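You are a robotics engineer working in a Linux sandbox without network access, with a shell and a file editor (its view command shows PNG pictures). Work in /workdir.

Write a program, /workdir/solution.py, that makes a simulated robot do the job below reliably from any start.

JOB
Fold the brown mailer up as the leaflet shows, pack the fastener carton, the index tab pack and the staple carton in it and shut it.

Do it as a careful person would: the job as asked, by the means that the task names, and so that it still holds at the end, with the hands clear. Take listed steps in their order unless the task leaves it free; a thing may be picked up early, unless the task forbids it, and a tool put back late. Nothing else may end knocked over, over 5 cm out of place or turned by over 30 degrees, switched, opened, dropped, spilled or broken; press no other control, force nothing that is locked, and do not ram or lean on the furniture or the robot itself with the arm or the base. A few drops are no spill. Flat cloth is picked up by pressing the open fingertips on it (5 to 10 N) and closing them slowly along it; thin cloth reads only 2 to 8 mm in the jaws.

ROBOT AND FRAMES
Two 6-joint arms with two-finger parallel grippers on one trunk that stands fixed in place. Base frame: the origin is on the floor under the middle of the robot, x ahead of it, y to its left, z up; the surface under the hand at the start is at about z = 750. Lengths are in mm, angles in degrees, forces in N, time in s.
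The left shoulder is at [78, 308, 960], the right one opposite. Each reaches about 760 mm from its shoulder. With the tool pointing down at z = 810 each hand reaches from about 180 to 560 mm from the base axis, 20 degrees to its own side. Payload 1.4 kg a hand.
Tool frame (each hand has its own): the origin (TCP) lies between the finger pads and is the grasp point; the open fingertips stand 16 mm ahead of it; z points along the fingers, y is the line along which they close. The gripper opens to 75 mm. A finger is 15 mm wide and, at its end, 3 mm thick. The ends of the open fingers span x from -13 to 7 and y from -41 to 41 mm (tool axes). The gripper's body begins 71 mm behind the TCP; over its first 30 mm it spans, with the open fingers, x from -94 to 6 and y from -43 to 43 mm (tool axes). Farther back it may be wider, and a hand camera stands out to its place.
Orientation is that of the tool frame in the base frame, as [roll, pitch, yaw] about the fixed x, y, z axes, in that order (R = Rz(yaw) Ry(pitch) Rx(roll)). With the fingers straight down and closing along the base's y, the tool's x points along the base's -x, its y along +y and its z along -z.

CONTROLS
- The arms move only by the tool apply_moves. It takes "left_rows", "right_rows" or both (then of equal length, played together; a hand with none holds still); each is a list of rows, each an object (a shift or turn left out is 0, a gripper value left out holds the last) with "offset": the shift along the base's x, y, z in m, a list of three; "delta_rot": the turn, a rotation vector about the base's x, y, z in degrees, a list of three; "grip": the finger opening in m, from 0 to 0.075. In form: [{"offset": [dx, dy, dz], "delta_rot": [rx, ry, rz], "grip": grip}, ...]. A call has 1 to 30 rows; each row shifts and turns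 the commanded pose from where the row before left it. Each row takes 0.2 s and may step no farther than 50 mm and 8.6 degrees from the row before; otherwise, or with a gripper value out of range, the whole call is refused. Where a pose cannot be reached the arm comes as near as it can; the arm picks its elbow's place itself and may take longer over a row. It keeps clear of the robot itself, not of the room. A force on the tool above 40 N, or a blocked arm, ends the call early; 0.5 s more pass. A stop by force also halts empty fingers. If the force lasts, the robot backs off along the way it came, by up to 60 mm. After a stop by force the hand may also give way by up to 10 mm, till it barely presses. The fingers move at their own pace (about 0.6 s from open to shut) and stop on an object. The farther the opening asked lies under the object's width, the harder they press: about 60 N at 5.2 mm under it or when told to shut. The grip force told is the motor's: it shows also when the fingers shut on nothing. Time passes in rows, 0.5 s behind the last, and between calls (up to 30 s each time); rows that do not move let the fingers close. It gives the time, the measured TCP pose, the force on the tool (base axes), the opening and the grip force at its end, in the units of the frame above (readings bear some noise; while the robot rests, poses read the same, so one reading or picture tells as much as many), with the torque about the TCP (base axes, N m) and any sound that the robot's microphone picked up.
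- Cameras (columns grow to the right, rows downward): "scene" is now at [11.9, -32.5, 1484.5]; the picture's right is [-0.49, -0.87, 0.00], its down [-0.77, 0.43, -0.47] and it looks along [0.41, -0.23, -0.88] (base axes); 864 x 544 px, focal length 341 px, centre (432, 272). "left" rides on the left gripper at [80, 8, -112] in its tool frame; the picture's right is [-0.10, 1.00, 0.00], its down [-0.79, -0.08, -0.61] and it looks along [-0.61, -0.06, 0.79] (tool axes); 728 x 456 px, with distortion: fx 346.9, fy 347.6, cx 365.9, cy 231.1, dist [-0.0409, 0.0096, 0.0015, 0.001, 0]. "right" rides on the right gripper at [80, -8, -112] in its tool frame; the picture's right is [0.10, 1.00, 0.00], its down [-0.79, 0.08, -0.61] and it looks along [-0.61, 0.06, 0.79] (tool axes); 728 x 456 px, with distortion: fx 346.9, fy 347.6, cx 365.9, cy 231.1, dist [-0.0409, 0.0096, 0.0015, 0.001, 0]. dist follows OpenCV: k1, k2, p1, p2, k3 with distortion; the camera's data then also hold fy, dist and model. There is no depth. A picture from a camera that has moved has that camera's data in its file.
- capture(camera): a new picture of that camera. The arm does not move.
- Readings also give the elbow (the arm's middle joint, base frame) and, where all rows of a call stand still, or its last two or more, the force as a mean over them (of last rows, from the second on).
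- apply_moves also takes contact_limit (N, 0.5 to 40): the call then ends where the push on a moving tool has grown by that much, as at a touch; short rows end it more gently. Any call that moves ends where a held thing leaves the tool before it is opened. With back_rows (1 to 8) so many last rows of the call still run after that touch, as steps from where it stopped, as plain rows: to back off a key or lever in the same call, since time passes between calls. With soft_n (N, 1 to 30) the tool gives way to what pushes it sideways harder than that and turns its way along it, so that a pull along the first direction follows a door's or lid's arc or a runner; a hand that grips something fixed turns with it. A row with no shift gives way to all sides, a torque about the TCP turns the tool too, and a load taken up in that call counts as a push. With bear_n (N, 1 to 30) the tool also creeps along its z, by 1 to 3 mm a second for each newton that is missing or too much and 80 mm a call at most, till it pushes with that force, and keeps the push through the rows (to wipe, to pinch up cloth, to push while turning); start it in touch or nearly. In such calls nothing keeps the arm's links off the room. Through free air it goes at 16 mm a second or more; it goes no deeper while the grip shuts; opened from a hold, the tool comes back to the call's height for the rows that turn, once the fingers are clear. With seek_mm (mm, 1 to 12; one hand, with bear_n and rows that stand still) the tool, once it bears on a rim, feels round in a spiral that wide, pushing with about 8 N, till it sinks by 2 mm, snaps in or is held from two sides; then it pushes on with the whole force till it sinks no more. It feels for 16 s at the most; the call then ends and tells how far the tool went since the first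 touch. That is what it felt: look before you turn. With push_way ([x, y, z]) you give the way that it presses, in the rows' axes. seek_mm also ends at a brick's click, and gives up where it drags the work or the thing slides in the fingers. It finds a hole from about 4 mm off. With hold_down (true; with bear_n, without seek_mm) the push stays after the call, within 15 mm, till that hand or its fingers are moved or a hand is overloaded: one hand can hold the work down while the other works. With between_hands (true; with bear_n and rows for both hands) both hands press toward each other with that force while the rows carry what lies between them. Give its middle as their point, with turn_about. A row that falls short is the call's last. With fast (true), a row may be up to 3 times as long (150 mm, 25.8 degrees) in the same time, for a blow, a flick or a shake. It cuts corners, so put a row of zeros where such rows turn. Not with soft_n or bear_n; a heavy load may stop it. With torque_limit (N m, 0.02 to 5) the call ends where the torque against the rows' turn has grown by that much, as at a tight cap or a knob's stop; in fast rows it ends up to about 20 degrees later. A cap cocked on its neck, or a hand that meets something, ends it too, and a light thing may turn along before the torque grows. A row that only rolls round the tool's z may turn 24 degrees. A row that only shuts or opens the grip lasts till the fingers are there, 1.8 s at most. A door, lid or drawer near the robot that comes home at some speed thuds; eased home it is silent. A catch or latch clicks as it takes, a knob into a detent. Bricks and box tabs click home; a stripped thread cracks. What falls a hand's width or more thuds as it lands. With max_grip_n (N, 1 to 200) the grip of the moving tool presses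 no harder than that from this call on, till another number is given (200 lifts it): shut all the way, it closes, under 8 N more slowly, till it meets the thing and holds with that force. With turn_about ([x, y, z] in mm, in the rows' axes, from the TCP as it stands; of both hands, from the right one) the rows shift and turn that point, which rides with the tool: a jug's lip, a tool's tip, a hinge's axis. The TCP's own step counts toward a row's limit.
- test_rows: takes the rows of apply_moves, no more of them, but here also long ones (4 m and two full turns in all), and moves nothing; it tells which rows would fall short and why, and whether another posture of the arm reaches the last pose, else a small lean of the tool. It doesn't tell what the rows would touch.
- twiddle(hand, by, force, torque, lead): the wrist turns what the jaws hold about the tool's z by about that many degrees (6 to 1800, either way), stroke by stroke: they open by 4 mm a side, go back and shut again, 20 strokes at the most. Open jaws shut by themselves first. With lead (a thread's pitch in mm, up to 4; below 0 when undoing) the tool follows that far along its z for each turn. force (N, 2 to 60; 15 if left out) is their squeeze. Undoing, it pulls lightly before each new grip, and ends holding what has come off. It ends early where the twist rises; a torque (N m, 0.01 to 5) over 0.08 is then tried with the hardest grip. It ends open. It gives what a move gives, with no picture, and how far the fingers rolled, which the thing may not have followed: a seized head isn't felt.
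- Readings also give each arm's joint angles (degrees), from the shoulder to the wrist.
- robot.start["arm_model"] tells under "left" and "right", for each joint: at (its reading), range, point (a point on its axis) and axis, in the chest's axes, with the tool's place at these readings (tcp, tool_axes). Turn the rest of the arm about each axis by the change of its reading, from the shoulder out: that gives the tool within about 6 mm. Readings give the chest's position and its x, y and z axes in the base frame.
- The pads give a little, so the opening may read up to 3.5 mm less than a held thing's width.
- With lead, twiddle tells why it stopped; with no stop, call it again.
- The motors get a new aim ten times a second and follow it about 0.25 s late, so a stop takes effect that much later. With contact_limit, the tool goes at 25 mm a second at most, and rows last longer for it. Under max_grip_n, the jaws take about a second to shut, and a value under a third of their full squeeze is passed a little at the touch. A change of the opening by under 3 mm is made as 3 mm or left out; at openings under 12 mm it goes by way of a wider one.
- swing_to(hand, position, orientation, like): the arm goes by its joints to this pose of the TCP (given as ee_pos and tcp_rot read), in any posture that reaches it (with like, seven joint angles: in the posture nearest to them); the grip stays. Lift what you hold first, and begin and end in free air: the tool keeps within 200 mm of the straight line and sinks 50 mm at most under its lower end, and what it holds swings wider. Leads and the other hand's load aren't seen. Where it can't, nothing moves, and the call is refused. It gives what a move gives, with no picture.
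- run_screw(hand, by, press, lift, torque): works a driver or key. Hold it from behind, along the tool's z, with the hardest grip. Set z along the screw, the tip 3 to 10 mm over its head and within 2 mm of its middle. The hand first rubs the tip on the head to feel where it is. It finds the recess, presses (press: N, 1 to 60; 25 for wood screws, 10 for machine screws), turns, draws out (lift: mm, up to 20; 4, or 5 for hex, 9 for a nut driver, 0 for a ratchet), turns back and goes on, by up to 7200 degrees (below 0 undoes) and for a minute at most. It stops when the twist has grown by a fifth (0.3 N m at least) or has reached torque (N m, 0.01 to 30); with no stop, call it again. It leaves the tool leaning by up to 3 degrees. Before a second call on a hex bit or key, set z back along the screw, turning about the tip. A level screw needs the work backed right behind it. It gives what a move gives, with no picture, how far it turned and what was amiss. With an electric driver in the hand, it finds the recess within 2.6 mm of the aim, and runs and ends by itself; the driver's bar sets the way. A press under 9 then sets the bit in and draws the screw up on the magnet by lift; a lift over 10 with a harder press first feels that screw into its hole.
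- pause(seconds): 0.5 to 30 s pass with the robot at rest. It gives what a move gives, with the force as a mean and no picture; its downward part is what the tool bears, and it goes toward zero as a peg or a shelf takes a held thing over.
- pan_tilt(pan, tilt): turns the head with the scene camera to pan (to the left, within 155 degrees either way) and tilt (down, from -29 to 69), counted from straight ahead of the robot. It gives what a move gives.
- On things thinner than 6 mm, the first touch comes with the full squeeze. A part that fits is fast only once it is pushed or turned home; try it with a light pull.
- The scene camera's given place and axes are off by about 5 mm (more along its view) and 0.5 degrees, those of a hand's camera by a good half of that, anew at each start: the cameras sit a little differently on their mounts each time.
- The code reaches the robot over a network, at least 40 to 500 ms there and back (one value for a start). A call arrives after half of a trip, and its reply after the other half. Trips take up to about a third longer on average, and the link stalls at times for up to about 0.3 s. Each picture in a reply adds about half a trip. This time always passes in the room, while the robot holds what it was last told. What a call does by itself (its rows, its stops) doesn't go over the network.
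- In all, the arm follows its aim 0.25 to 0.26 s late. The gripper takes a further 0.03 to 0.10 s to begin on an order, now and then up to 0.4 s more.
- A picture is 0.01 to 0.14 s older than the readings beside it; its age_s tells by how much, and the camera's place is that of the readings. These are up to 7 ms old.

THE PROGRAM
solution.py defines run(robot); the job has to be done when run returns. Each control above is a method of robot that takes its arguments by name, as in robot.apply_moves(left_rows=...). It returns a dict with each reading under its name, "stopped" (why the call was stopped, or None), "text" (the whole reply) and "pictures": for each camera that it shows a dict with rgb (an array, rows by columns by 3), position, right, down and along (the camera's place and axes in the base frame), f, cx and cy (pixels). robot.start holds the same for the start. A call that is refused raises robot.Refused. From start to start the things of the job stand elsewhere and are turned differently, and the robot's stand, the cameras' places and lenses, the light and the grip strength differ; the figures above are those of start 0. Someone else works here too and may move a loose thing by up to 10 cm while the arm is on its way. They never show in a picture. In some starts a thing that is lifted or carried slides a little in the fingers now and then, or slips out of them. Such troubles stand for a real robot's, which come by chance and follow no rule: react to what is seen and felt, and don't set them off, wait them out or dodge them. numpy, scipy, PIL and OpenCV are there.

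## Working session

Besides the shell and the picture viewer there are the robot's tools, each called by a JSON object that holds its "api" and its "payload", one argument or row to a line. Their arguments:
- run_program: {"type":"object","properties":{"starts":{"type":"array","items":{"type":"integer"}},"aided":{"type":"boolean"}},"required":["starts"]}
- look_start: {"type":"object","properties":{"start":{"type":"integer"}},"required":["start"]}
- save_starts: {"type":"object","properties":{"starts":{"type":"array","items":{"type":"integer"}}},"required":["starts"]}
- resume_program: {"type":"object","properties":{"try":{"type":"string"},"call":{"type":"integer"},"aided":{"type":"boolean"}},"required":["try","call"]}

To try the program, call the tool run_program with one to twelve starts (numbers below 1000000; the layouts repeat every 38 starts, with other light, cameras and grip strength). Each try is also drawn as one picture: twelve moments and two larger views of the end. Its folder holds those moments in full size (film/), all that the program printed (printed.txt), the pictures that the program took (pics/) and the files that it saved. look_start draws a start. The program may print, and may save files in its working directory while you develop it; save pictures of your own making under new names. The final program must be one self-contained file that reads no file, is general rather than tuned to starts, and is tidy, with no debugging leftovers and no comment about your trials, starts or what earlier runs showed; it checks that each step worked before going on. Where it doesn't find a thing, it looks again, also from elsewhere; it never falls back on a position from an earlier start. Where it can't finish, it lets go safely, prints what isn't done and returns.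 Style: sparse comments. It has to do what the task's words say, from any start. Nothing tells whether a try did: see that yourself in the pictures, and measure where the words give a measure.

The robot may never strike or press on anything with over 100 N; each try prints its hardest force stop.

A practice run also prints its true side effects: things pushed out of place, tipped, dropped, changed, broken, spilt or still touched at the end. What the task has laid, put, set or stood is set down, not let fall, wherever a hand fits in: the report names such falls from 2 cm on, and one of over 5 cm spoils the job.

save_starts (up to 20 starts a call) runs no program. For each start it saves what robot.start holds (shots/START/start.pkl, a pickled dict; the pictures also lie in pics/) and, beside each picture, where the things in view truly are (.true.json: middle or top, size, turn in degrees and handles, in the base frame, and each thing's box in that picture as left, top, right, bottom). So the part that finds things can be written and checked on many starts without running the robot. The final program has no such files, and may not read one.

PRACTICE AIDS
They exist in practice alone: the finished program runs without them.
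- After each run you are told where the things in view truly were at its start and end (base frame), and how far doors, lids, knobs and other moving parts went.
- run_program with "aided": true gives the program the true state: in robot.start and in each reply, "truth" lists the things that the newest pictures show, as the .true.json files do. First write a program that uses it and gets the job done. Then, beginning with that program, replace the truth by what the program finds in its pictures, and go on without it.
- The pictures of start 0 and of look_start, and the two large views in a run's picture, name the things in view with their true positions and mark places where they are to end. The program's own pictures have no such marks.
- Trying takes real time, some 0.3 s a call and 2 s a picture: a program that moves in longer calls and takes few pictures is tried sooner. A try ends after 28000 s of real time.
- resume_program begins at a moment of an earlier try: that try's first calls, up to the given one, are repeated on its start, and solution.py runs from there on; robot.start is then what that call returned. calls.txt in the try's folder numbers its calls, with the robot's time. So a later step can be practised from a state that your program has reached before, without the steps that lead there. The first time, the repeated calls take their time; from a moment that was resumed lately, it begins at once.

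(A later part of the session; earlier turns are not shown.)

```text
truly, parts that move: brown mailer left front ear turns from 90 (shut) to 0 (open) degrees: -0 at the start, -57.7 to 160.9 on the way, 89.7 at the end; brown mailer front wall turns from 90 (shut) to 0 (open) degrees: 0 at the start, 0 to 154.9 on the way, 89.3 at the end; brown mailer left outer wall turns from 90 (shut) to 0 (open) degrees: -0 at the start, -1.1 to 90.4 on the way, 89.6 at the end; brown mailer left wall top turns from 90 (shut) to 0 (open) degrees: 0 at the start, 0 to 98.5 on the way, 88.4 at the end; brown mailer left back ear turns from 90 (shut) to 0 (open) degrees: 0 at the start, -0.7 to 154.6 on the way, 89.5 at the end; brown mailer left inner wall turns from 90 (shut) to 0 (open) degrees: 0 at the start, 0 to 109.7 on the way, 91 at the end; brown mailer back wall turns from 90 (shut) to 0 (open) degrees: -0 at the start, -0 to 92.1 on the way, 91.1 at the end; brown mailer right front ear turns from 90 (shut) to 0 (open) degrees: -0 at the start, -52.1 to 161.2 on the way, 89.5 at the end

start 67: the program ran to its end; ended at 1056 s after 547 calls; force stops 0; side effects: none; picture: runs/062_start67/film.png
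truly, at the start (base frame, mm): brown mailer middle [446.0, -233.0, 751.0], turned -64.0 degrees; fastener carton middle [451.0, 200.0, 766.0], turned -96.0 degrees; brown mailer inside top [450.0, -232.0, 753.0], turned -64.0 degrees; index tab pack middle [536.0, 197.0, 766.0], turned -92.0 degrees; staple carton middle [621.0, 193.0, 766.0], turned -89.0 degrees; brown mailer left front ear middle [314.0, -169.0, 751.0], turned to -0.0 degrees (shut 90.0, open 0.0); brown mailer left wall top middle [374.0, -84.0, 751.0], turned to 0.0 degrees (shut 90.0, open 0.0); brown mailer left inner wall middle [357.0, -51.0, 751.0], turned to 0.0 degrees (shut 90.0, open 0.0); brown mailer left outer wall middle [390.0, -118.0, 751.0], turned to -0.0 degrees (shut 90.0, open 0.0); brown mailer left back ear middle [477.0, -90.0, 751.0], turned to 0.0 degrees (shut 90.0, open 0.0); brown mailer front wall middle [364.0, -274.0, 751.0], turned to 0.0 degrees (shut 90.0, open 0.0); brown mailer back wall middle [529.0, -193.0, 751.0], turned to -0.0 degrees (shut 90.0, open 0.0); brown mailer left lid wing middle [563.0, -57.0, 751.0], turned to 0.0 degrees (shut 90.0, open 0.0); brown mailer right front ear middle [416.0, -377.0, 751.0], turned to -0.0 degrees (shut 90.0, open 0.0); brown mailer lid middle [610.0, -153.0, 751.0], turned to 0.0 degrees (shut 90.0, open 0.0); brown mailer right outer wall middle [502.0, -348.0, 751.0], turned to -0.0 degrees (shut 90.0, open 0.0)
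truly, at the end (base frame, mm): brown mailer middle [397.0, -108.0, 751.0], turned -82.0 degrees; index tab pack middle [402.0, -115.0, 778.0], turned -81.0 degrees; staple carton middle [397.0, -114.0, 794.0], turned -82.0 degrees; brown mailer right front ear middle [378.0, -201.0, 785.0], turned to 89.5 degrees (shut 90.0, open 0.0); brown mailer right wall top middle [409.0, -197.0, 821.0], turned to 88.6 degrees (shut 90.0, open 0.0); brown mailer right outer wall middle [410.0, -200.0, 786.0], turned to 89.6 degrees (shut 90.0, open 0.0); brown mailer right inner wall middle [409.0, -193.0, 787.0], turned to 90.8 degrees (shut 90.0, open 0.0); brown mailer right lid wing middle [409.0, -185.0, 793.0], turned to 97.3 degrees (shut 90.0, open 0.0); brown mailer right back ear middle [440.0, -193.0, 784.0], turned to 89.5 degrees (shut 90.0, open 0.0); brown mailer front wall middle [340.0, -115.0, 786.0], turned to 89.3 degrees (shut 90.0, open 0.0); brown mailer tuck flap middle [343.0, -115.0, 785.0], turned to 88.4 degrees (shut 90.0, open 0.0); brown mailer lid middle [398.0, -107.0, 818.0], turned to 91.3 degrees (shut 90.0, open 0.0); cleaning drawer middle [463.0, -600.0, 637.0], slid to 0.0 (shut 0.0, open 270.0); goods board middle [536.0, 197.0, 754.0], turned -92.0 degrees; brown mailer back wall middle [454.0, -100.0, 786.0], turned to 91.1 degrees (shut 90.0, open 0.0)
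truly, parts that move: brown mailer left front ear turns from 90 (shut) to 0 (open) degrees: -0 at the start, -56.3 to 157.7 on the way, 89.7 at the end; brown mailer left wall top turns from 90 (shut) to 0 (open) degrees: 0 at the start, -0.1 to 88.4 on the way, 80.7 at the end; brown mailer left inner wall turns from 90 (shut) to 0 (open) degrees: 0 at the start, 0 to 109.3 on the way, 98.7 at the end; brown mailer left outer wall turns from 90 (shut) to 0 (open) degrees: -0 at the start, -1.3 to 90.5 on the way, 89.7 at the end; brown mailer left back ear turns from 90 (shut) to 0 (open) degrees: 0 at the start, 0 to 157.3 on the way, 89.5 at the end; brown mailer front wall turns from 90 (shut) to 0 (open) degrees: 0 at the start, -0.1 to 154.5 on the way, 89.3 at the end; brown mailer back wall turns from 90 (shut) to 0 (open) degrees: -0 at the start, -0 to 92.4 on the way, 91.1 at the end; brown mailer left lid wing turns from 90 (shut) to 0 (open) degrees: 0 at the start, -1.4 to 164.1 on the way, 97.5 at the end

start 68: the program ran to its end; ended at 1145 s after 622 calls; force stops 0; side effects: none; picture: runs/062_start68/film.png
truly, at the start (base frame, mm): brown mailer middle [414.0, -218.0, 751.0], turned -74.0 degrees; fastener carton middle [340.0, 140.0, 766.0], turned -93.0 degrees; brown mailer inside top [418.0, -217.0, 753.0], turned -74.0 degrees; index tab pack middle [425.0, 140.0, 766.0], turned -90.0 degrees; staple carton middle [510.0, 140.0, 766.0], turned -87.0 degrees; brown mailer front wall middle [326.0, -244.0, 751.0], turned to 0.0 degrees (shut 90.0, open 0.0); brown mailer left front ear middle [294.0, -132.0, 751.0], turned to -0.0 degrees (shut 90.0, open 0.0); brown mailer left outer wall middle [378.0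, -95.0, 751.0], turned to -0.0 degrees (shut 90.0, open 0.0); brown mailer right front ear middle [359.0, -354.0, 751.0], turned to -0.0 degrees (shut 90.0, open 0.0); brown mailer left wall top middle [367.0, -59.0, 751.0], turned to 0.0 degrees (shut 90.0, open 0.0); brown mailer back wall middle [502.0, -192.0, 751.0], turned to -0.0 degrees (shut 90.0, open 0.0); brown mailer right outer wall middle [449.0, -341.0, 751.0], turned to -0.0 degrees (shut 90.0, open 0.0); brown mailer left back ear middle [469.0, -82.0, 751.0], turned to 0.0 degrees (shut 90.0, open 0.0); brown mailer left inner wall middle [357.0, -23.0, 751.0], turned to 0.0 degrees (shut 90.0, open 0.0); brown mailer right wall top middle [460.0, -377.0, 751.0], turned to 0.0 degrees (shut 90.0, open 0.0); brown mailer right back ear middle [533.0, -304.0, 751.0], turned to 0.0 degrees (shut 90.0, open 0.0)
truly, at the end (base frame, mm): brown mailer middle [406.0, -107.0, 751.0], turned -83.0 degrees; fastener carton middle [407.0, -104.0, 761.0], turned -82.0 degrees; brown mailer inside top [410.0, -106.0, 753.0], turned -83.0 degrees; index tab pack middle [412.0, -105.0, 778.0], turned -83.0 degrees; staple carton middle [411.0, -111.0, 794.0], turned -83.0 degrees; brown mailer right front ear middle [385.0, -200.0, 785.0], turned to 89.5 degrees (shut 90.0, open 0.0); brown mailer right wall top middle [417.0, -196.0, 820.0], turned to 90.5 degrees (shut 90.0, open 0.0); brown mailer right outer wall middle [418.0, -200.0, 786.0], turned to 89.6 degrees (shut 90.0, open 0.0); brown mailer right inner wall middle [417.0, -193.0, 786.0], turned to 88.9 degrees (shut 90.0, open 0.0); brown mailer right lid wing middle [417.0, -185.0, 793.0], turned to 96.4 degrees (shut 90.0, open 0.0); brown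 mailer right back ear middle [448.0, -192.0, 784.0], turned to 89.5 degrees (shut 90.0, open 0.0); cleaning drawer middle [363.0, -650.0, 637.0], slid to 0.0 (shut 0.0, open 270.0); brown mailer front wall middle [348.0, -114.0, 786.0], turned to 89.3 degrees (shut 90.0, open 0.0); brown mailer tuck flap middle [351.0, -114.0, 785.0], turned to 88.4 degrees (shut 90.0, open 0.0); goods board middle [425.0, 140.0, 754.0], turned -90.0 degrees; brown mailer lid middle [406.0, -107.0, 818.0], turned to 91.3 degrees (shut 90.0, open 0.0)
truly, parts that move: brown mailer front wall turns from 90 (shut) to 0 (open) degrees: 0 at the start, 0 to 154.4 on the way, 89.3 at the end; brown mailer left front ear turns from 90 (shut) to 0 (open) degrees: -0 at the start, -56.2 to 160.4 on the way, 89.5 at the end; brown mailer left outer wall turns from 90 (shut) to 0 (open) degrees: -0 at the start, -0.7 to 90.8 on the way, 89.7 at the end; brown mailer right front ear turns from 90 (shut) to 0 (open) degrees: -0 at the start, -50.5 to 153.5 on the way, 89.5 at the end; brown mailer left wall top turns from 90 (shut) to 0 (open) degrees: 0 at the start, 0 to 90.6 on the way, 80.1 at the end; brown mailer back wall turns from 90 (shut) to 0 (open) degrees: -0 at the start, -0 to 91.1 on the way, 91.1 at the end; brown mailer right outer wall turns from 90 (shut) to 0 (open) degrees: -0 at the start, -0.3 to 90.4 on the way, 89.6 at the end; brown mailer left back ear turns from 90 (shut) to 0 (open) degrees: 0 at the start, -0.3 to 156.4 on the way, 89.5 at the end

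start 69: the program ran to its end; ended at 1195 s after 599 calls; force stops 0; side effects: none; picture: runs/062_start69/film.png
truly, at the start (base frame, mm): brown mailer middle [404.0, -121.0, 751.0], turned -75.0 degrees; fastener carton middle [340.0, 240.0, 766.0], turned -93.0 degrees; brown mailer inside top [408.0, -120.0, 753.0], turned -75.0 degrees; index tab pack middle [425.0, 240.0, 766.0], turned -90.0 degrees; staple carton middle [510.0, 240.0, 766.0], turned -87.0 degrees; brown mailer left front ear middle [287.0, -33.0, 751.0], turned to -0.0 degrees (shut 90.0, open 0.0); brown mailer front wall middle [316.0, -145.0, 751.0], turned to 0.0 degrees (shut 90.0, open 0.0); brown mailer left outer wall middle [371.0, 3.0, 751.0], turned to -0.0 degrees (shut 90.0, open 0.0); brown mailer left wall top middle [361.0, 39.0, 751.0], turned to 0.0 degrees (shut 90.0, open 0.0); brown mailer left inner wall middle [351.0, 75.0, 751.0], turned to 0.0 degrees (shut 90.0, open 0.0); brown mailer right front ear middle [347.0, -256.0, 751.0], turned to -0.0 degrees (shut 90.0, open 0.0); brown mailer left back ear middle [462.0, 14.0, 751.0], turned to 0.0 degrees (shut 90.0, open 0.0); goods board middle [425.0, 240.0, 754.0], turned -90.0 degrees; brown mailer back wall middle [493.0, -97.0, 751.0], turned to -0.0 degrees (shut 90.0, open 0.0); brown mailer right outer wall middle [438.0, -244.0, 751.0], turned to -0.0 degrees (shut 90.0, open 0.0); brown mailer right wall top middle [448.0, -281.0, 751.0], turned to 0.0 degrees (shut 90.0, open 0.0)
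truly, at the end (base frame, mm): brown mailer middle [409.0, -106.0, 751.0], turned -83.0 degrees; brown mailer inside top [413.0, -105.0, 753.0], turned -83.0 degrees; index tab pack middle [407.0, -111.0, 778.0], turned -83.0 degrees; staple carton middle [406.0, -115.0, 794.0], turned -84.0 degrees; brown mailer right front ear middle [388.0, -199.0, 785.0], turned to 89.5 degrees (shut 90.0, open 0.0); brown mailer right wall top middle [420.0, -195.0, 821.0], turned to 86.3 degrees (shut 90.0, open 0.0); brown mailer right outer wall middle [421.0, -198.0, 786.0], turned to 89.6 degrees (shut 90.0, open 0.0); brown mailer right inner wall middle [420.0, -191.0, 787.0], turned to 93.1 degrees (shut 90.0, open 0.0); goods board middle [425.0, 240.0, 754.0], turned -90.0 degrees; brown mailer right lid wing middle [420.0, -183.0, 793.0], turned to 97.6 degrees (shut 90.0, open 0.0); cleaning drawer middle [363.0, -550.0, 637.0], slid to 0.0 (shut 0.0, open 270.0); brown mailer right back ear middle [451.0, -191.0, 784.0], turned to 89.5 degrees (shut 90.0, open 0.0); brown mailer front wall middle [351.0, -113.0, 786.0], turned to 89.3 degrees (shut 90.0, open 0.0); brown mailer tuck flap middle [354.0, -113.0, 785.0], turned to 88.4 degrees (shut 90.0, open 0.0); brown mailer lid middle [409.0, -106.0, 818.0], turned to 91.3 degrees (shut 90.0, open 0.0); stationery drawer middle [364.0, 250.0, 637.0], slid to 0.0 (shut 0.0, open 270.0)
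truly, parts that move: brown mailer left front ear turns from 90 (shut) to 0 (open) degrees: -0 at the start, -56.7 to 159.1 on the way, 89.7 at the end; brown mailer front wall turns from 90 (shut) to 0 (open) degrees: 0 at the start, 0 to 154.6 on the way, 89.3 at the end; brown mailer left outer wall turns from 90 (shut) to 0 (open) degrees: -0 at the start, -0.9 to 90.4 on the way, 89.6 at the end; brown mailer left wall top turns from 90 (shut) to 0 (open) degrees: 0 at the start, 0 to 98.1 on the way, 87.1 at the end; brown mailer left inner wall turns from 90 (shut) to 0 (open) degrees: 0 at the start, 0 to 107.4 on the way, 92.3 at the end; brown mailer right front ear turns from 90 (shut) to 0 (open) degrees: -0 at the start, -52 to 159.6 on the way, 89.5 at the end; brown mailer left back ear turns from 90 (shut) to 0 (open) degrees: 0 at the start, -0.3 to 155.9 on the way, 89.5 at the end; brown mailer back wall turns from 90 (shut) to 0 (open) degrees: -0 at the start, -0 to 92.4 on the way, 91.1 at the end

start 70: the program ran to its end; ended at 1269 s after 639 calls; force stops 0; side effects: none; picture: runs/062_start70/film.png
truly, at the start (base frame, mm): brown mailer middle [364.0, -225.0, 751.0], turned -77.0 degrees; fastener carton middle [340.0, 140.0, 766.0], turned -93.0 degrees; brown mailer inside top [368.0, -224.0, 753.0], turned -77.0 degrees; index tab pack middle [425.0, 140.0, 766.0], turned -90.0 degrees; staple carton middle [510.0, 140.0, 766.0], turned -87.0 degrees; brown mailer left front ear middle [251.0, -131.0, 751.0], turned to -0.0 degrees (shut 90.0, open 0.0); brown mailer left outer wall middle [337.0, -100.0, 751.0], turned to -0.0 degrees (shut 90.0, open 0.0); brown mailer left wall top middle [328.0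, -63.0, 751.0], turned to 0.0 degrees (shut 90.0, open 0.0); brown mailer front wall middle [275.0, -244.0, 751.0], turned to 0.0 degrees (shut 90.0, open 0.0); brown mailer left inner wall middle [320.0, -26.0, 751.0], turned to 0.0 degrees (shut 90.0, open 0.0); brown mailer left back ear middle [428.0, -92.0, 751.0], turned to 0.0 degrees (shut 90.0, open 0.0); brown mailer back wall middle [454.0, -205.0, 751.0], turned to -0.0 degrees (shut 90.0, open 0.0); brown mailer right front ear middle [301.0, -357.0, 751.0], turned to -0.0 degrees (shut 90.0, open 0.0); brown mailer right outer wall middle [392.0, -349.0, 751.0], turned to -0.0 degrees (shut 90.0, open 0.0); brown mailer left lid wing middle [519.0, -80.0, 751.0], turned to 0.0 degrees (shut 90.0, open 0.0); brown mailer right back ear middle [478.0, -318.0, 751.0], turned to 0.0 degrees (shut 90.0, open 0.0)
truly, at the end (base frame, mm): brown mailer middle [408.0, -101.0, 751.0], turned -82.0 degrees; fastener carton middle [411.0, -107.0, 761.0], turned -81.0 degrees; index tab pack middle [408.0, -110.0, 778.0], turned -82.0 degrees; staple carton middle [410.0, -111.0, 794.0], turned -82.0 degrees; brown mailer right front ear middle [389.0, -195.0, 785.0], turned to 89.5 degrees (shut 90.0, open 0.0); brown mailer right wall top middle [421.0, -190.0, 821.0], turned to 88.1 degrees (shut 90.0, open 0.0); brown mailer right outer wall middle [422.0, -194.0, 786.0], turned to 89.6 degrees (shut 90.0, open 0.0); brown mailer right inner wall middle [421.0, -186.0, 787.0], turned to 91.3 degrees (shut 90.0, open 0.0); brown mailer right lid wing middle [421.0, -178.0, 793.0], turned to 98.3 degrees (shut 90.0, open 0.0); brown mailer right back ear middle [452.0, -186.0, 784.0], turned to 89.5 degrees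 (shut 90.0, open 0.0); brown mailer front wall middle [351.0, -109.0, 786.0], turned to 89.3 degrees (shut 90.0, open 0.0); brown mailer tuck flap middle [354.0, -109.0, 785.0], turned to 88.4 degrees (shut 90.0, open 0.0); cleaning drawer middle [363.0, -650.0, 637.0], slid to 0.0 (shut 0.0, open 270.0); brown mailer lid middle [408.0, -101.0, 818.0], turned to 91.3 degrees (shut 90.0, open 0.0); goods board middle [425.0, 140.0, 754.0], turned -90.0 degrees; brown mailer back wall middle [464.0, -93.0, 786.0], turned to 91.1 degrees (shut 90.0, open 0.0)
truly, parts that move: brown mailer left front ear turns from 90 (shut) to 0 (open) degrees: -0 at the start, -55.9 to 158.2 on the way, 89.5 at the end; brown mailer left outer wall turns from 90 (shut) to 0 (open) degrees: -0 at the start, -1.4 to 90.4 on the way, 89.7 at the end; brown mailer left wall top turns from 90 (shut) to 0 (open) degrees: 0 at the start, 0 to 96 on the way, 81.6 at the end; brown mailer front wall turns from 90 (shut) to 0 (open) degrees: 0 at the start, 0 to 154.3 on the way, 89.3 at the end; brown mailer left inner wall turns from 90 (shut) to 0 (open) degrees: 0 at the start, 0 to 110.3 on the way, 97.8 at the end; brown mailer left back ear turns from 90 (shut) to 0 (open) degrees: 0 at the start, -0.5 to 153.1 on the way, 89.5 at the end; brown mailer back wall turns from 90 (shut) to 0 (open) degrees: -0 at the start, -0 to 91.3 on the way, 91.1 at the end; brown mailer right front ear turns from 90 (shut) to 0 (open) degrees: -0 at the start, -51.1 to 155 on the way, 89.5 at the end

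start 71: the program ran to its end; ended at 754 s after 381 calls; force stops 1, the hardest at 40 N; side effects: none; picture: runs/062_start71/film.png
truly, at the start (base frame, mm): brown mailer middle [468.0, -222.0, 751.0], turned -108.0 degrees; fastener carton middle [440.0, 140.0, 766.0], turned -93.0 degrees; brown mailer inside top [472.0, -223.0, 753.0], turned -108.0 degrees; index tab pack middle [525.0, 140.0, 766.0], turned -90.0 degrees; staple carton middle [610.0, 140.0, 766.0], turned -87.0 degrees; brown mailer front wall middle [381.0, -194.0, 751.0], turned to 0.0 degrees (shut 90.0, open 0.0); brown mailer left front ear middle [417.0, -84.0, 751.0], turned to -0.0 degrees (shut 90.0, open 0.0); brown mailer right front ear middle [347.0, -305.0, 751.0], turned to -0.0 degrees (shut 90.0, open 0.0); brown mailer left outer wall middle [507.0, -100.0, 751.0], turned to -0.0 degrees (shut 90.0, open 0.0); brown mailer left wall top middle [518.0, -64.0, 751.0], turned to 0.0 degrees (shut 90.0, open 0.0); brown mailer left inner wall middle [530.0, -28.0, 751.0], turned to 0.0 degrees (shut 90.0, open 0.0); brown mailer right outer wall middle [430.0, -344.0, 751.0], turned to -0.0 degrees (shut 90.0, open 0.0); brown mailer right wall top middle [418.0, -380.0, 751.0], turned to 0.0 degrees (shut 90.0, open 0.0); brown mailer back wall middle [556.0, -250.0, 751.0], turned to -0.0 degrees (shut 90.0, open 0.0); brown mailer left back ear middle [590.0, -139.0, 751.0], turned to 0.0 degrees (shut 90.0, open 0.0); brown mailer right inner wall middle [407.0, -415.0, 751.0], turned to 0.0 degrees (shut 90.0, open 0.0)
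truly, at the end (base frame, mm): brown mailer middle [404.0, -288.0, 791.0], turned -75.0 degrees; fastener carton middle [440.0, 140.0, 766.0], turned -93.0 degrees; brown mailer inside top [408.0, -287.0, 789.0], turned -75.0 degrees; index tab pack middle [525.0, 140.0, 766.0], turned -90.0 degrees; staple carton middle [610.0, 140.0, 766.0], turned -87.0 degrees; brown mailer right front ear middle [427.0, -377.0, 839.0], turned to 87.4 degrees (shut 90.0, open 0.0); brown mailer front wall middle [385.0, -293.0, 856.0], turned to 87.1 degrees (shut 90.0, open 0.0); brown mailer right outer wall middle [438.0, -412.0, 791.0], turned to 0.1 degrees (shut 90.0, open 0.0); brown mailer right wall top middle [448.0, -449.0, 792.0], turned to -0.0 degrees (shut 90.0, open 0.0); brown mailer right inner wall middle [458.0, -485.0, 792.0], turned to 0.0 degrees (shut 90.0, open 0.0); brown mailer left front ear middle [380.0, -202.0, 839.0], turned to 89.5 degrees (shut 90.0, open 0.0); brown mailer right back ear middle [499.0, -352.0, 777.0], turned to 98.2 degrees (shut 90.0, open 0.0); brown mailer left outer wall middle [392.0, -172.0, 810.0], turned to 50.1 degrees (shut 90.0, open 0.0); brown mailer left inner wall middle [424.0, -174.0, 842.0], turned to 71.6 degrees (shut 90.0, open 0.0); brown mailer back wall middle [478.0, -269.0, 752.0], turned to 43.1 degrees (shut 90.0, open 0.0); brown mailer left wall top middle [406.0, -145.0, 832.0], turned to 39.4 degrees (shut 90.0, open 0.0)
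truly, parts that move: brown mailer front wall turns from 90 (shut) to 0 (open) degrees: 0 at the start, 0 to 154.3 on the way, 87.1 at the end; brown mailer left front ear turns from 90 (shut) to 0 (open) degrees: -0 at the start, -55.8 to 156.7 on the way, 89.5 at the end; brown mailer right front ear turns from 90 (shut) to 0 (open) degrees: -0 at the start, -51.1 to 162.8 on the way, 87.4 at the end; brown mailer left outer wall turns from 90 (shut) to 0 (open) degrees: -0 at the start, -0.1 to 90.4 on the way, 50.1 at the end; brown mailer left wall top turns from 90 (shut) to 0 (open) degrees: 0 at the start, 0 to 73.1 on the way, 39.4 at the end; brown mailer left inner wall turns from 90 (shut) to 0 (open) degrees: 0 at the start, 0 to 137.5 on the way, 71.6 at the end; brown mailer right outer wall turns from 90 (shut) to 0 (open) degrees: -0 at the start, -0 to 4.5 on the way, 0.1 at the end; brown mailer right wall top turns from 90 (shut) to 0 (open) degrees: 0 at the start, -0.1 to 0 on the way, -0 at the end

start 72: the program ran to its end; ended at 1112 s after 553 calls; force stops 0; side effects: none; picture: runs/062_start72/film.png
truly, at the start (base frame, mm): brown mailer middle [444.0, -225.0, 751.0], turned -57.0 degrees; fastener carton middle [390.0, 190.0, 766.0], turned -93.0 degrees; brown mailer inside top [447.0, -223.0, 753.0], turned -57.0 degrees; index tab pack middle [475.0, 190.0, 766.0], turned -90.0 degrees; staple carton middle [560.0, 190.0, 766.0], turned -87.0 degrees; brown mailer left front ear middle [305.0, -176.0, 751.0], turned to -0.0 degrees (shut 90.0, open 0.0); brown mailer left wall top middle [355.0, -85.0, 751.0], turned to 0.0 degrees (shut 90.0, open 0.0); brown mailer left outer wall middle [375.0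, -117.0, 751.0], turned to -0.0 degrees (shut 90.0, open 0.0); brown mailer left inner wall middle [335.0, -54.0, 751.0], turned to 0.0 degrees (shut 90.0, open 0.0); brown mailer front wall middle [367.0, -274.0, 751.0], turned to 0.0 degrees (shut 90.0, open 0.0); brown mailer left back ear middle [458.0, -79.0, 751.0], turned to 0.0 degrees (shut 90.0, open 0.0); brown mailer back wall middle [522.0, -175.0, 751.0], turned to -0.0 degrees (shut 90.0, open 0.0); brown mailer right front ear middle [430.0, -371.0, 751.0], turned to -0.0 degrees (shut 90.0, open 0.0); brown mailer left lid wing middle [540.0, -36.0, 751.0], turned to 0.0 degrees (shut 90.0, open 0.0); goods board middle [475.0, 190.0, 754.0], turned -90.0 degrees; brown mailer right outer wall middle [513.0, -333.0, 751.0], turned to -0.0 degrees (shut 90.0, open 0.0)
truly, at the end (base frame, mm): brown mailer middle [383.0, -111.0, 751.0], turned -85.0 degrees; brown mailer inside top [387.0, -111.0, 753.0], turned -85.0 degrees; index tab pack middle [390.0, -112.0, 778.0], turned -84.0 degrees; staple carton middle [388.0, -115.0, 794.0], turned -84.0 degrees; brown mailer right wall top middle [391.0, -201.0, 821.0], turned to 88.3 degrees (shut 90.0, open 0.0); brown mailer right front ear middle [359.0, -204.0, 785.0], turned to 89.5 degrees (shut 90.0, open 0.0); brown mailer right outer wall middle [391.0, -205.0, 786.0], turned to 89.6 degrees (shut 90.0, open 0.0); brown mailer right inner wall middle [390.0, -198.0, 787.0], turned to 91.1 degrees (shut 90.0, open 0.0); brown mailer right lid wing middle [391.0, -189.0, 793.0], turned to 98.9 degrees (shut 90.0, open 0.0); brown mailer right back ear middle [422.0, -198.0, 784.0], turned to 89.5 degrees (shut 90.0, open 0.0); brown mailer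 front wall middle [325.0, -117.0, 786.0], turned to 89.3 degrees (shut 90.0, open 0.0); brown mailer tuck flap middle [328.0, -116.0, 785.0], turned to 88.4 degrees (shut 90.0, open 0.0); cleaning drawer middle [413.0, -600.0, 637.0], slid to 0.0 (shut 0.0, open 270.0); goods board middle [475.0, 190.0, 754.0], turned -90.0 degrees; brown mailer lid middle [383.0, -111.0, 818.0], turned to 91.3 degrees (shut 90.0, open 0.0); stationery drawer middle [414.0, 200.0, 637.0], slid to 0.0 (shut 0.0, open 270.0)
truly, parts that move: brown mailer left front ear turns from 90 (shut) to 0 (open) degrees: -0 at the start, -56.4 to 157 on the way, 89.8 at the end; brown mailer left wall top turns from 90 (shut) to 0 (open) degrees: 0 at the start, -0.1 to 80.4 on the way, 78.1 at the end; brown mailer left outer wall turns from 90 (shut) to 0 (open) degrees: -0 at the start, -1.4 to 90.5 on the way, 89.7 at the end; brown mailer left inner wall turns from 90 (shut) to 0 (open) degrees: 0 at the start, 0 to 137.4 on the way, 101.1 at the end; brown mailer front wall turns from 90 (shut) to 0 (open) degrees: 0 at the start, 0 to 154.5 on the way, 89.3 at the end; brown mailer left back ear turns from 90 (shut) to 0 (open) degrees: 0 at the start, -0.6 to 159.3 on the way, 89.5 at the end; brown mailer back wall turns from 90 (shut) to 0 (open) degrees: -0 at the start, -0 to 92.4 on the way, 91.1 at the end; brown mailer right front ear turns from 90 (shut) to 0 (open) degrees: -0 at the start, -50.6 to 156 on the way, 89.5 at the end

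start 73: the program ran to its end; ended at 832 s after 408 calls; force stops 0; side effects: none; picture: runs/062_start73/film.png
truly, at the start (base frame, mm): brown mailer middle [403.0, -65.0, 751.0], turned -105.0 degrees; fastener carton middle [390.0, 290.0, 766.0], turned -93.0 degrees; brown mailer inside top [407.0, -66.0, 753.0], turned -105.0 degrees; index tab pack middle [475.0, 290.0, 766.0], turned -90.0 degrees; staple carton middle [560.0, 290.0, 766.0], turned -87.0 degrees; brown mailer front wall middle [314.0, -41.0, 751.0], turned to 0.0 degrees (shut 90.0, open 0.0); brown mailer right front ear middle [285.0, -152.0, 751.0], turned to -0.0 degrees (shut 90.0, open 0.0); brown mailer left front ear middle [346.0, 70.0, 751.0], turned to -0.0 degrees (shut 90.0, open 0.0); brown mailer right outer wall middle [369.0, -188.0, 751.0], turned to -0.0 degrees (shut 90.0, open 0.0); brown mailer left outer wall middle [437.0, 58.0, 751.0], turned to -0.0 degrees (shut 90.0, open 0.0); brown mailer right wall top middle [359.0, -225.0, 751.0], turned to 0.0 degrees (shut 90.0, open 0.0); brown mailer left wall top middle [447.0, 95.0, 751.0], turned to 0.0 degrees (shut 90.0, open 0.0); brown mailer back wall middle [492.0, -90.0, 751.0], turned to -0.0 degrees (shut 90.0, open 0.0); brown mailer right inner wall middle [349.0, -261.0, 751.0], turned to 0.0 degrees (shut 90.0, open 0.0); brown mailer right back ear middle [459.0, -201.0, 751.0], turned to 0.0 degrees (shut 90.0, open 0.0); brown mailer left inner wall middle [457.0, 131.0, 751.0], turned to 0.0 degrees (shut 90.0, open 0.0)
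truly, at the end (base frame, mm): brown mailer middle [438.0, -356.0, 752.0], turned -79.0 degrees; fastener carton middle [390.0, 290.0, 766.0], turned -93.0 degrees; brown mailer inside top [442.0, -355.0, 753.0], turned -79.0 degrees; index tab pack middle [475.0, 290.0, 766.0], turned -90.0 degrees; staple carton middle [560.0, 290.0, 766.0], turned -87.0 degrees; brown mailer front wall middle [380.0, -367.0, 786.0], turned to 87.1 degrees (shut 90.0, open 0.0); brown mailer right front ear middle [422.0, -449.0, 786.0], turned to 92.2 degrees (shut 90.0, open 0.0); brown mailer left front ear middle [388.0, -275.0, 786.0], turned to 93.8 degrees (shut 90.0, open 0.0); brown mailer right outer wall middle [462.0, -481.0, 752.0], turned to -0.0 degrees (shut 90.0, open 0.0); brown mailer right wall top middle [469.0, -519.0, 752.0], turned to 0.1 degrees (shut 90.0, open 0.0); brown mailer right back ear middle [520.0, -428.0, 792.0], turned to 96.8 degrees (shut 90.0, open 0.0); brown mailer right inner wall middle [476.0, -555.0, 752.0], turned to 0.2 degrees (shut 90.0, open 0.0); brown mailer left inner wall middle [409.0, -208.0, 804.0], turned to 68.0 degrees (shut 90.0, open 0.0); brown mailer left outer wall middle [414.0, -231.0, 760.0], turned to 14.0 degrees (shut 90.0, open 0.0); brown mailer back wall middle [521.0, -340.0, 773.0], turned to 39.3 degrees (shut 90.0, open 0.0); goods board middle [475.0, 290.0, 754.0], turned -90.0 degrees
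truly, parts that move: brown mailer front wall turns from 90 (shut) to 0 (open) degrees: 0 at the start, -0.7 to 154.5 on the way, 87.1 at the end; brown mailer right front ear turns from 90 (shut) to 0 (open) degrees: -0 at the start, -51.1 to 155.8 on the way, 92.2 at the end; brown mailer left front ear turns from 90 (shut) to 0 (open) degrees: -0 at the start, -56.5 to 158.5 on the way, 93.8 at the end; brown mailer right outer wall turns from 90 (shut) to 0 (open) degrees: -0 at the start, -0 to 3.5 on the way, -0 at the end; brown mailer left outer wall turns from 90 (shut) to 0 (open) degrees: -0 at the start, -0.4 to 90.4 on the way, 14 at the end; brown mailer right wall top turns from 90 (shut) to 0 (open) degrees: 0 at the start, -0.1 to 0.1 on the way, 0.1 at the end; brown mailer left wall top turns from 90 (shut) to 0 (open) degrees: 0 at the start, 0 to 66.7 on the way, 32.5 at the end; brown mailer back wall turns from 90 (shut) to 0 (open) degrees: -0 at the start, -0 to 89.9 on the way, 39.3 at the end

start 74: the program ran to its end; ended at 1215 s after 633 calls; force stops 0; side effects: goods board was pushed out of place; picture: runs/062_start74/film.png
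truly, at the start (base frame, mm): brown mailer middle [392.0, -262.0, 751.0], turned -83.0 degrees; fastener carton middle [350.0, 98.0, 766.0], turned -92.0 degrees; brown mailer inside top [396.0, -261.0, 753.0], turned -83.0 degrees; index tab pack middle [435.0, 100.0, 766.0], turned -89.0 degrees; staple carton middle [520.0, 102.0, 766.0], turned -85.0 degrees; brown mailer left front ear middle [287.0, -159.0, 751.0], turned to -0.0 degrees (shut 90.0, open 0.0); brown mailer left outer wall middle [375.0, -135.0, 751.0], turned to -0.0 degrees (shut 90.0, open 0.0); brown mailer front wall middle [301.0, -274.0, 751.0], turned to 0.0 degrees (shut 90.0, open 0.0); brown mailer left wall top middle [371.0, -97.0, 751.0], turned to 0.0 degrees (shut 90.0, open 0.0); brown mailer left back ear middle [467.0, -136.0, 751.0], turned to 0.0 degrees (shut 90.0, open 0.0); brown mailer left inner wall middle [366.0, -60.0, 751.0], turned to 0.0 degrees (shut 90.0, open 0.0); brown mailer back wall middle [483.0, -250.0, 751.0], turned to -0.0 degrees (shut 90.0, open 0.0); brown mailer right front ear middle [317.0, -388.0, 751.0], turned to -0.0 degrees (shut 90.0, open 0.0); brown mailer right outer wall middle [408.0, -389.0, 751.0], turned to -0.0 degrees (shut 90.0, open 0.0); brown mailer right back ear middle [496.0, -365.0, 751.0], turned to 0.0 degrees (shut 90.0, open 0.0); brown mailer left lid wing middle [559.0, -132.0, 751.0], turned to 0.0 degrees (shut 90.0, open 0.0)
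truly, at the end (base frame, mm): brown mailer middle [452.0, 25.0, 751.0], turned -82.0 degrees; fastener carton middle [451.0, 24.0, 761.0], turned -79.0 degrees; index tab pack middle [447.0, 14.0, 778.0], turned -82.0 degrees; staple carton middle [446.0, 19.0, 794.0], turned -81.0 degrees; goods board middle [444.0, 193.0, 754.0], turned -82.0 degrees; cleaning drawer middle [363.0, -700.0, 637.0], slid to 0.0 (shut 0.0, open 270.0); brown mailer left wall top middle [439.0, 114.0, 821.0], turned to 81.1 degrees (shut 90.0, open 0.0); brown mailer left lid wing middle [439.0, 103.0, 836.0], turned to 96.6 degrees (shut 90.0, open 0.0); brown mailer left outer wall middle [438.0, 117.0, 786.0], turned to 89.7 degrees (shut 90.0, open 0.0)
truly, parts that move: brown mailer left front ear turns from 90 (shut) to 0 (open) degrees: -0 at the start, -55.3 to 159 on the way, 89.7 at the end; brown mailer left outer wall turns from 90 (shut) to 0 (open) degrees: -0 at the start, -1.7 to 90.4 on the way, 89.7 at the end; brown mailer front wall turns from 90 (shut) to 0 (open) degrees: 0 at the start, 0 to 154.1 on the way, 89.4 at the end; brown mailer left wall top turns from 90 (shut) to 0 (open) degrees: 0 at the start, -0.1 to 95.3 on the way, 81.1 at the end; brown mailer left back ear turns from 90 (shut) to 0 (open) degrees: 0 at the start, -0.3 to 154.6 on the way, 89.5 at the end; brown mailer left inner wall turns from 90 (shut) to 0 (open) degrees: 0 at the start, 0 to 109.9 on the way, 98.2 at the end; brown mailer back wall turns from 90 (shut) to 0 (open) degrees: -0 at the start, -0 to 91.1 on the way, 89.8 at the end; brown mailer right front ear turns from 90 (shut) to 0 (open) degrees: -0 at the start, -49.6 to 159.1 on the way, 89.5 at the end

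start 75: the program ran to its end; ended at 1385 s after 730 calls; force stops 0; side effects: none; picture: runs/062_start75/film.png
truly, at the start (base frame, mm): brown mailer middle [445.0, -273.0, 751.0], turned -87.0 degrees; fastener carton middle [423.0, 101.0, 766.0], turned -94.0 degrees; brown mailer inside top [449.0, -273.0, 753.0], turned -87.0 degrees; index tab pack middle [508.0, 100.0, 766.0], turned -90.0 degrees; staple carton middle [593.0, 100.0, 766.0], turned -87.0 degrees; brown mailer left front ear middle [348.0, -162.0, 751.0], turned to -0.0 degrees (shut 90.0, open 0.0); brown mailer front wall middle [353.0, -278.0, 751.0], turned to 0.0 degrees (shut 90.0, open 0.0); brown mailer left outer wall middle [438.0, -145.0, 751.0], turned to -0.0 degrees (shut 90.0, open 0.0); brown mailer left wall top middle [436.0, -107.0, 751.0], turned to 0.0 degrees (shut 90.0, open 0.0); brown mailer left inner wall middle [434.0, -70.0, 751.0], turned to 0.0 degrees (shut 90.0, open 0.0); brown mailer right front ear middle [361.0, -393.0, 751.0], turned to -0.0 degrees (shut 90.0, open 0.0); brown mailer left back ear middle [529.0, -152.0, 751.0], turned to 0.0 degrees (shut 90.0, open 0.0); brown mailer back wall middle [537.0, -268.0, 751.0], turned to -0.0 degrees (shut 90.0, open 0.0); brown mailer right outer wall middle [452.0, -401.0, 751.0], turned to -0.0 degrees (shut 90.0, open 0.0); brown mailer right wall top middle [454.0, -438.0, 751.0], turned to 0.0 degrees (shut 90.0, open 0.0); brown mailer right back ear middle [542.0, -383.0, 751.0], turned to 0.0 degrees (shut 90.0, open 0.0)
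truly, at the end (base frame, mm): brown mailer middle [502.0, -301.0, 751.0], turned -61.0 degrees; fastener carton middle [509.0, -304.0, 761.0], turned -60.0 degrees; brown mailer inside top [506.0, -299.0, 753.0], turned -61.0 degrees; index tab pack middle [513.0, -306.0, 778.0], turned -62.0 degrees; staple carton middle [522.0, -293.0, 794.0], turned -62.0 degrees; brown mailer front wall middle [452.0, -329.0, 786.0], turned to 89.5 degrees (shut 90.0, open 0.0); brown mailer right front ear middle [518.0, -396.0, 785.0], turned to 89.5 degrees (shut 90.0, open 0.0); brown mailer left front ear middle [430.0, -238.0, 785.0], turned to 89.5 degrees (shut 90.0, open 0.0); brown mailer right wall top middle [546.0, -380.0, 821.0], turned to 88.4 degrees (shut 90.0, open 0.0); brown mailer left wall top middle [458.0, -223.0, 821.0], turned to 80.1 degrees (shut 90.0, open 0.0); brown mailer right inner wall middle [544.0, -377.0, 787.0], turned to 91.0 degrees (shut 90.0, open 0.0); brown mailer right outer wall middle [548.0, -383.0, 786.0], turned to 89.6 degrees (shut 90.0, open 0.0); brown mailer left inner wall middle [460.0, -226.0, 788.0], turned to 99.2 degrees (shut 90.0, open 0.0); brown mailer tuck flap middle [554.0, -272.0, 963.0], turned to 0.2 degrees (shut 90.0, open 0.0); brown mailer left outer wall middle [457.0, -220.0, 786.0], turned to 89.7 degrees (shut 90.0, open 0.0); brown mailer lid middle [553.0, -273.0, 876.0], turned to -0.3 degrees (shut 90.0, open 0.0)
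truly, parts that move: brown mailer left front ear turns from 90 (shut) to 0 (open) degrees: -0 at the start, -57.7 to 154 on the way, 89.5 at the end; brown mailer front wall turns from 90 (shut) to 0 (open) degrees: 0 at the start, 0 to 154.9 on the way, 89.5 at the end; brown mailer left outer wall turns from 90 (shut) to 0 (open) degrees: -0 at the start, -1 to 90.5 on the way, 89.7 at the end; brown mailer left wall top turns from 90 (shut) to 0 (open) degrees: 0 at the start, 0 to 82.9 on the way, 80.1 at the end; brown mailer left inner wall turns from 90 (shut) to 0 (open) degrees: 0 at the start, 0 to 133.7 on the way, 99.2 at the end; brown mailer right front ear turns from 90 (shut) to 0 (open) degrees: -0 at the start, -51.5 to 166.9 on the way, 89.5 at the end; brown mailer left back ear turns from 90 (shut) to 0 (open) degrees: 0 at the start, -0.7 to 154.9 on the way, 89.5 at the end; brown mailer back wall turns from 90 (shut) to 0 (open) degrees: -0 at the start, -0 to 91.8 on the way, 89.6 at the end
```

```bash
cd /workdir; cp -r src old/src_062; for s in $(seq 64 75); do echo "== $s"; grep -E "^Trouble|^Not done|^The mailer|^TB.*Error" runs/062_start$s/out.txt | cut -c1-150 | head -9; done
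```

```text
== 64
Trouble with the left back ear: the left back ear is not folded far enough.
Trouble with the right side: a pose was out of reach.
Trouble with the right side: the mailer does not look as it should.
Trouble with the right side: the left wall is not between the fingers.
Trouble with the right side: the tabs of the right wall do not click home.
Not done: the right side, packing the fastener carton, packing the index tab pack, packing the staple carton, the right wing, the tuck flap, the left 
== 65
The mailer is folded, packed and shut.
== 66
Trouble with the left back ear: the left back ear is not folded far enough.
The mailer is folded, packed and shut.
== 67
The mailer is folded, packed and shut.
== 68
Trouble with the left back ear: the left back ear is not folded far enough.
The mailer is folded, packed and shut.
== 69
Trouble with the left front ear: the left front ear is not folded far enough.
Trouble with the left front ear: the left front ear is not folded far enough.
The mailer is folded, packed and shut.
== 70
Trouble with the left back ear: the left back ear is not folded far enough.
Trouble with the left back ear: the left back ear is not folded far enough.
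Trouble with the left back ear: the left back ear is not folded far enough.
The mailer is folded, packed and shut.
== 71
Trouble with the left back ear: stopped in row 1 (left hand): the force on the tool passed its limit at 40 N (the readings are from after the stop); t
Trouble with the left back ear: the left back ear is not folded far enough.
Trouble with the back wall and the left side: the tabs of the left wall do not click home.
Trouble with the back wall and the left side: the mailer does not look as it should.
Trouble with the back wall and the left side: the mailer does not look as it should.
Trouble with the back wall and the left side: the mailer does not look as it should.
Not done: the back wall and the left side, the right side, packing the fastener carton, packing the index tab pack, packing the staple carton, the rig
== 72
The mailer is folded, packed and shut.
== 73
Trouble with the left back ear: the left back ear is not folded far enough.
Trouble with the back wall and the left side: the tabs of the left wall do not click home.
Trouble with the back wall and the left side: the front is not between the fingers.
Trouble with the back wall and the left side: the left arm cannot reach [ 353. -291.  853.] (joints [ 64.  78.  -4.  67.  87. -17.]).
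Trouble with the back wall and the left side: the left arm cannot reach [ 352. -290.  856.] (joints [ 64.  78.   8.  51.  88. -17.]).
Not done: the back wall and the left side, the right side, packing the fastener carton, packing the index tab pack, packing the staple carton, the rig
== 74
Trouble with the left back ear: the left back ear is not folded far enough.
Trouble with shutting the lid: the lid is not folded far enough.
Trouble with shutting the lid: the lid is not folded far enough.
Trouble with shutting the lid: the front is not between the fingers.
Trouble with shutting the lid: the front is not between the fingers.
Not done: shutting the lid.
== 75
Trouble with the left back ear: the left back ear is not folded far enough.
Trouble with the left back ear: the left back ear is not folded far enough.
Trouble with the right front ear: the right front ear is not folded far enough.
Trouble with the right front ear: the right front ear is not folded far enough.
Trouble with the right front ear: the right front ear is not folded far enough.
Trouble with the right wing: the front is not between the fingers.
Trouble with the right wing: the front is not between the fingers.
Trouble with the right wing: the front is not between the fingers.
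Trouble with the right wing: the front is not between the fingers.
```

```bash
cd /workdir; for s in 64 70 65; do echo "== $s"; awk '/checkpoint s2/{f=1} /checkpoint s3/{f=0} f' runs/062_start$s/out.txt | sed -E 's/ (rfe|lfe)=[-0-9.]+//g; s/  +/ /g' | cut -c1-190 | head -18; done; for s in $(seq 64 75); do echo -n "$s "; grep -E "located.*left back ear=" runs/062_start$s/out.txt | head -4 | sed -E 's/.*left back ear=([-0-9.]+) ([0-9.]+):(.*lbe=([-0-9.]+))?.*/vis \1 (\2) true \4;/' | tr '\n' ' '; echo; done
```

```text
== 64
== checkpoint s2 at call 101
#103 254s pinned right: M=386,-245,751 -52 t0 B=10.2 R[45.4 23.1 1.9]o0
#104 254s located [ 396.6 -233.1] -50.4 back=10.3 front=90.4 0.85: M=386,-245,751 -52 t0 B=10.2 R[45.4 23.1 1.9]o0
#111 267s wedged 2.5: M=386,-245,751 -52 t0 B=8.6 L[-143.7 105.9 -1.8]o0 R[45.9 23.5 1.8]o0
#116 272s ear 20 2.5 11.0: M=386,-245,751 -52 t0 B=11.7 lbe=9.1 L[-142.1 103.9 12.4]o0 R[45.9 23.5 1.9]o0
#120 275s ear 33 2.5 16.4: M=386,-245,751 -52 t0 B=13.0 lbe=14.1 L[-141.1 102.7 18.1]o0 R[45.9 23.5 1.9]o0
#124 278s ear 46 2.5 21.6: M=386,-245,751 -52 t0 B=13.6 lbe=19.8 L[-139.7 101.3 23.6]o0 R[45.9 23.5 1.9]o0
#125 279s ear 59 2.2 -7.1: M=386,-245,751 -52 t0 B=7.8 lbe=69.4 L[-109.6 100.2 48.2]o0 R[45.9 23.5 1.9]o0
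#126 280s ear 72 -1.6 -42.0: M=386,-245,751 -52 t0 B=11.7 lbe=42.0 L[-73. 89.1 78. ]o0 R[45.9 23.5 1.9]o0
#127 281s ear 85 -2.2 -19.1: M=386,-245,751 -52 t0 B=11.7 lbe=41.9 L[-79.8 88.3 61.7]o0 R[45.9 23.5 1.9]o0
#128 282s ear 98 -1.9 -13.4: M=386,-245,751 -52 t0 B=11.7 lbe=41.9 L[-73.6 88.8 58.7]o0 R[45.9 23.5 1.9]o0
#129 283s ear 111 -1.5 -9.1: M=386,-245,751 -52 t0 B=11.7 lbe=41.9 L[-67. 89.2 54.4]o0 R[45.9 23.5 1.9]o0
#130 284s ear 124 -0.7 -4.2: M=386,-245,751 -52 t0 B=11.7 lbe=41.9 L[-62.3 89.5 49. ]o0 R[45.9 23.5 1.9]o0
#132 294s flat left back ear: M=386,-245,751 -52 t0 B=11.7 lbe=41.9 L[-54. 88.9 22.8]o0 R[45.9 23.6 1.9]o0
#136 302s located [ 396.9 -233.2] -50.4 back=11.6 front=90.4 left back ear=42.4 0.82: M=386,-245,751 -52 t0 B=11.7 lbe=41.9 R[45.9 23.5 1.9]o0
TB check:216 < crease_back_ear:492 < <lambda>:930 < wrapped:65
Trouble with the left back ear: the left back ear is not folded far enough.
#137 302s trouble: M=386,-245,751 -52 t0 B=11.7 lbe=41.9 R[45.7 23.5 1.9]o0
== 70
== checkpoint s2 at call 93
#95 249s pinned right: M=399,-223,751 -51 t0 B=9.9 R[45.1 25.3 -0.7]o0
#96 249s located [ 392.1 -230.6] -52.6 back=10.0 front=90.2 0.84: M=399,-223,751 -51 t0 B=9.9 R[45.1 25.3 -0.7]o0
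#102 262s wedged 2.5: M=399,-223,751 -51 t0 B=7.3 L[-142.7 106.5 -2.7]o0 R[45.7 25.7 -0.8]o0
#107 267s ear 20 2.5 7.5: M=399,-223,751 -51 t0 B=10.2 lbe=14.8 L[-140.2 103.2 15.1]o0 R[45.7 25.7 -0.8]o0
#108 268s ear 33 2.5 6.6: M=399,-223,751 -51 t0 B=10.0 lbe=27.8 L[-136. 101.3 26.2]o0 R[45.7 25.7 -0.8]o0
#109 269s ear 46 0.9 -45.5: M=399,-223,751 -51 t0 B=12.7 lbe=42.2 L[-89.2 92.1 67. ]o0 R[45.7 25.7 -0.8]o0
#110 270s ear 59 -1.0 -40.2: M=399,-223,751 -51 t0 B=12.6 lbe=38.8 L[-84. 87.9 67.6]o0 R[45.7 25.7 -0.8]o0
#111 271s ear 72 -1.5 -22.7: M=399,-223,751 -51 t0 B=12.6 lbe=38.8 L[-87.8 86.7 60. ]o0 R[45.7 25.7 -0.8]o0
#112 272s ear 85 -1.6 -16.4: M=399,-223,751 -51 t0 B=12.6 lbe=38.8 L[-82.5 86.2 60.9]o0 R[45.7 25.7 -0.8]o0
#113 273s ear 98 -1.6 -12.8: M=399,-223,751 -51 t0 B=12.6 lbe=38.8 L[-74. 86. 59.8]o0 R[45.7 25.7 -0.8]o0
#114 274s ear 111 -1.1 -7.4: M=399,-223,751 -51 t0 B=12.6 lbe=38.8 L[-68.4 86.7 54.7]o0 R[45.7 25.7 -0.8]o0
#115 275s ear 124 -0.7 -4.5: M=399,-223,751 -51 t0 B=12.6 lbe=38.8 L[-61.8 87.7 48.6]o0 R[45.7 25.7 -0.8]o0
#117 285s flat left back ear: M=399,-223,751 -51 t0 B=12.6 lbe=38.8 L[-53.4 88.3 20.5]o0 R[45.7 25.7 -0.8]o0
#121 294s located [ 392.3 -230.7] -52.6 back=12.7 front=90.3 left back ear=39.7 0.83: M=399,-223,751 -51 t0 B=12.6 lbe=38.8 R[45.7 25.7 -0.8]o0
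TB check:216 < crease_back_ear:492 < <lambda>:930 < wrapped:65
Trouble with the left back ear: the left back ear is not folded far enough.
#122 294s trouble: M=399,-223,751 -51 t0 B=12.6 lbe=38.8 R[45.4 25.8 -0.8]o0
== 65
== checkpoint s2 at call 83
#85 240s pinned right: M=391,-240,751 -52 t0 B=10.6 R[44.9 25.5 1.7]o0
#86 240s located [ 398.2 -235.4] -51.0 back=10.7 front=98.3 0.82: M=391,-240,751 -52 t0 B=10.6 R[44.9 25.5 1.7]o0
#93 255s wedged 2.5: M=391,-240,751 -52 t0 B=10.6 L[-141.5 103.7 -0.9]o0 R[45.7 26.3 1.5]o0
#98 261s ear 20 2.5 7.1: M=391,-240,751 -52 t0 B=12.4 lbe=12.6 L[-139. 99.8 15.1]o0 R[45.7 26.3 1.5]o0
#100 263s ear 33 1.5 -24.6: M=391,-240,751 -52 t0 B=13.3 lbe=61.9 L[-110.8 96.1 46.9]o0 R[45.7 26.3 1.5]o0
#101 264s ear 46 0.4 -33.4: M=391,-240,751 -52 t0 B=13.3 lbe=82.0 L[-98.2 90.3 58.8]o0 R[45.7 26.3 1.5]o0
#102 265s ear 59 -0.5 -19.2: M=391,-240,751 -52 t0 B=13.3 lbe=80.8 L[-99.5 85.2 52.1]o0 R[45.7 26.3 1.5]o0
#103 266s ear 72 -0.6 -8.6: M=391,-240,751 -52 t0 B=13.0 lbe=81.1 L[-99.2 84.9 49.5]o0 R[45.7 26.3 1.5]o0
#104 267s ear 85 -0.6 -6.4: M=391,-240,751 -52 t0 B=12.9 L[-91.6 85.1 50.3]o0 R[45.7 26.3 1.5]o0
#105 268s ear 98 -0.5 -3.7: M=391,-240,751 -52 t0 B=12.8 lbe=101.1 L[-84.5 85.1 49.8]o0 R[45.7 26.3 1.5]o0
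#106 269s ear 111 -0.6 -4.1: M=391,-240,751 -52 t0 B=11.7 lbe=113.6 L[-74.4 85.8 48.7]o0 R[45.7 26.3 1.5]o0
#107 270s ear 124 -0.3 -1.8: M=391,-240,751 -52 t0 B=11.3 lbe=123.4 L[-68.4 86.8 44. ]o0 R[45.7 26.3 1.5]o0
#109 281s flat left back ear: M=391,-240,751 -52 t0 B=9.6 lbe=158.8 L[-51.8 89.4 22.2]o0 R[45.6 26.4 1.5]o0
#113 290s located [ 398.3 -235.3] -51.0 back=9.7 front=99.9 left back ear=96.0 0.82: M=391,-240,751 -52 t0 B=9.6 lbe=94.7 R[45.7 26.4 1.5]o0
64 vis 42.4 (0.82) true 41.9; vis 42.1 (0.87) true ; vis 92.9 (0.84) true 92.6; 
65 vis 96.0 (0.82) true 94.7; 
66 vis 42.1 (0.77) true 41.6; vis 41.3 (0.86) true ; vis 90.0 (0.81) true 92.2; 
67 vis 93.0 (0.81) true 93.7; 
68 vis 41.5 (0.84) true 40.0; vis 40.2 (0.87) true ; vis 92.0 (0.86) true 93.2; 
69 vis 92.0 (0.84) true 92.8; 
70 vis 39.7 (0.83) true 38.8; vis 39.5 (0.86) true ; vis 46.1 (0.83) true 45.3; vis 45.9 (0.88) true ; 
71 vis -30.4 (0.84) true ; vis 38.3 (0.80) true 37.2; vis 37.3 (0.88) true ; vis 93.7 (0.81) true 93.5; 
72 vis 96.2 (0.84) true 94.9; 
73 vis 40.8 (0.81) true 40.5; vis 40.3 (0.84) true ; vis 92.3 (0.81) true 91.8; 
74 vis 42.1 (0.82) true 41.9; vis 41.9 (0.90) true ; vis 92.4 (0.84) true 91.9; 
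75 vis 42.6 (0.81) true 41.7; vis 42.3 (0.90) true ; vis 48.5 (0.82) true 47.9; vis 48.5 (0.90) true ; 
```

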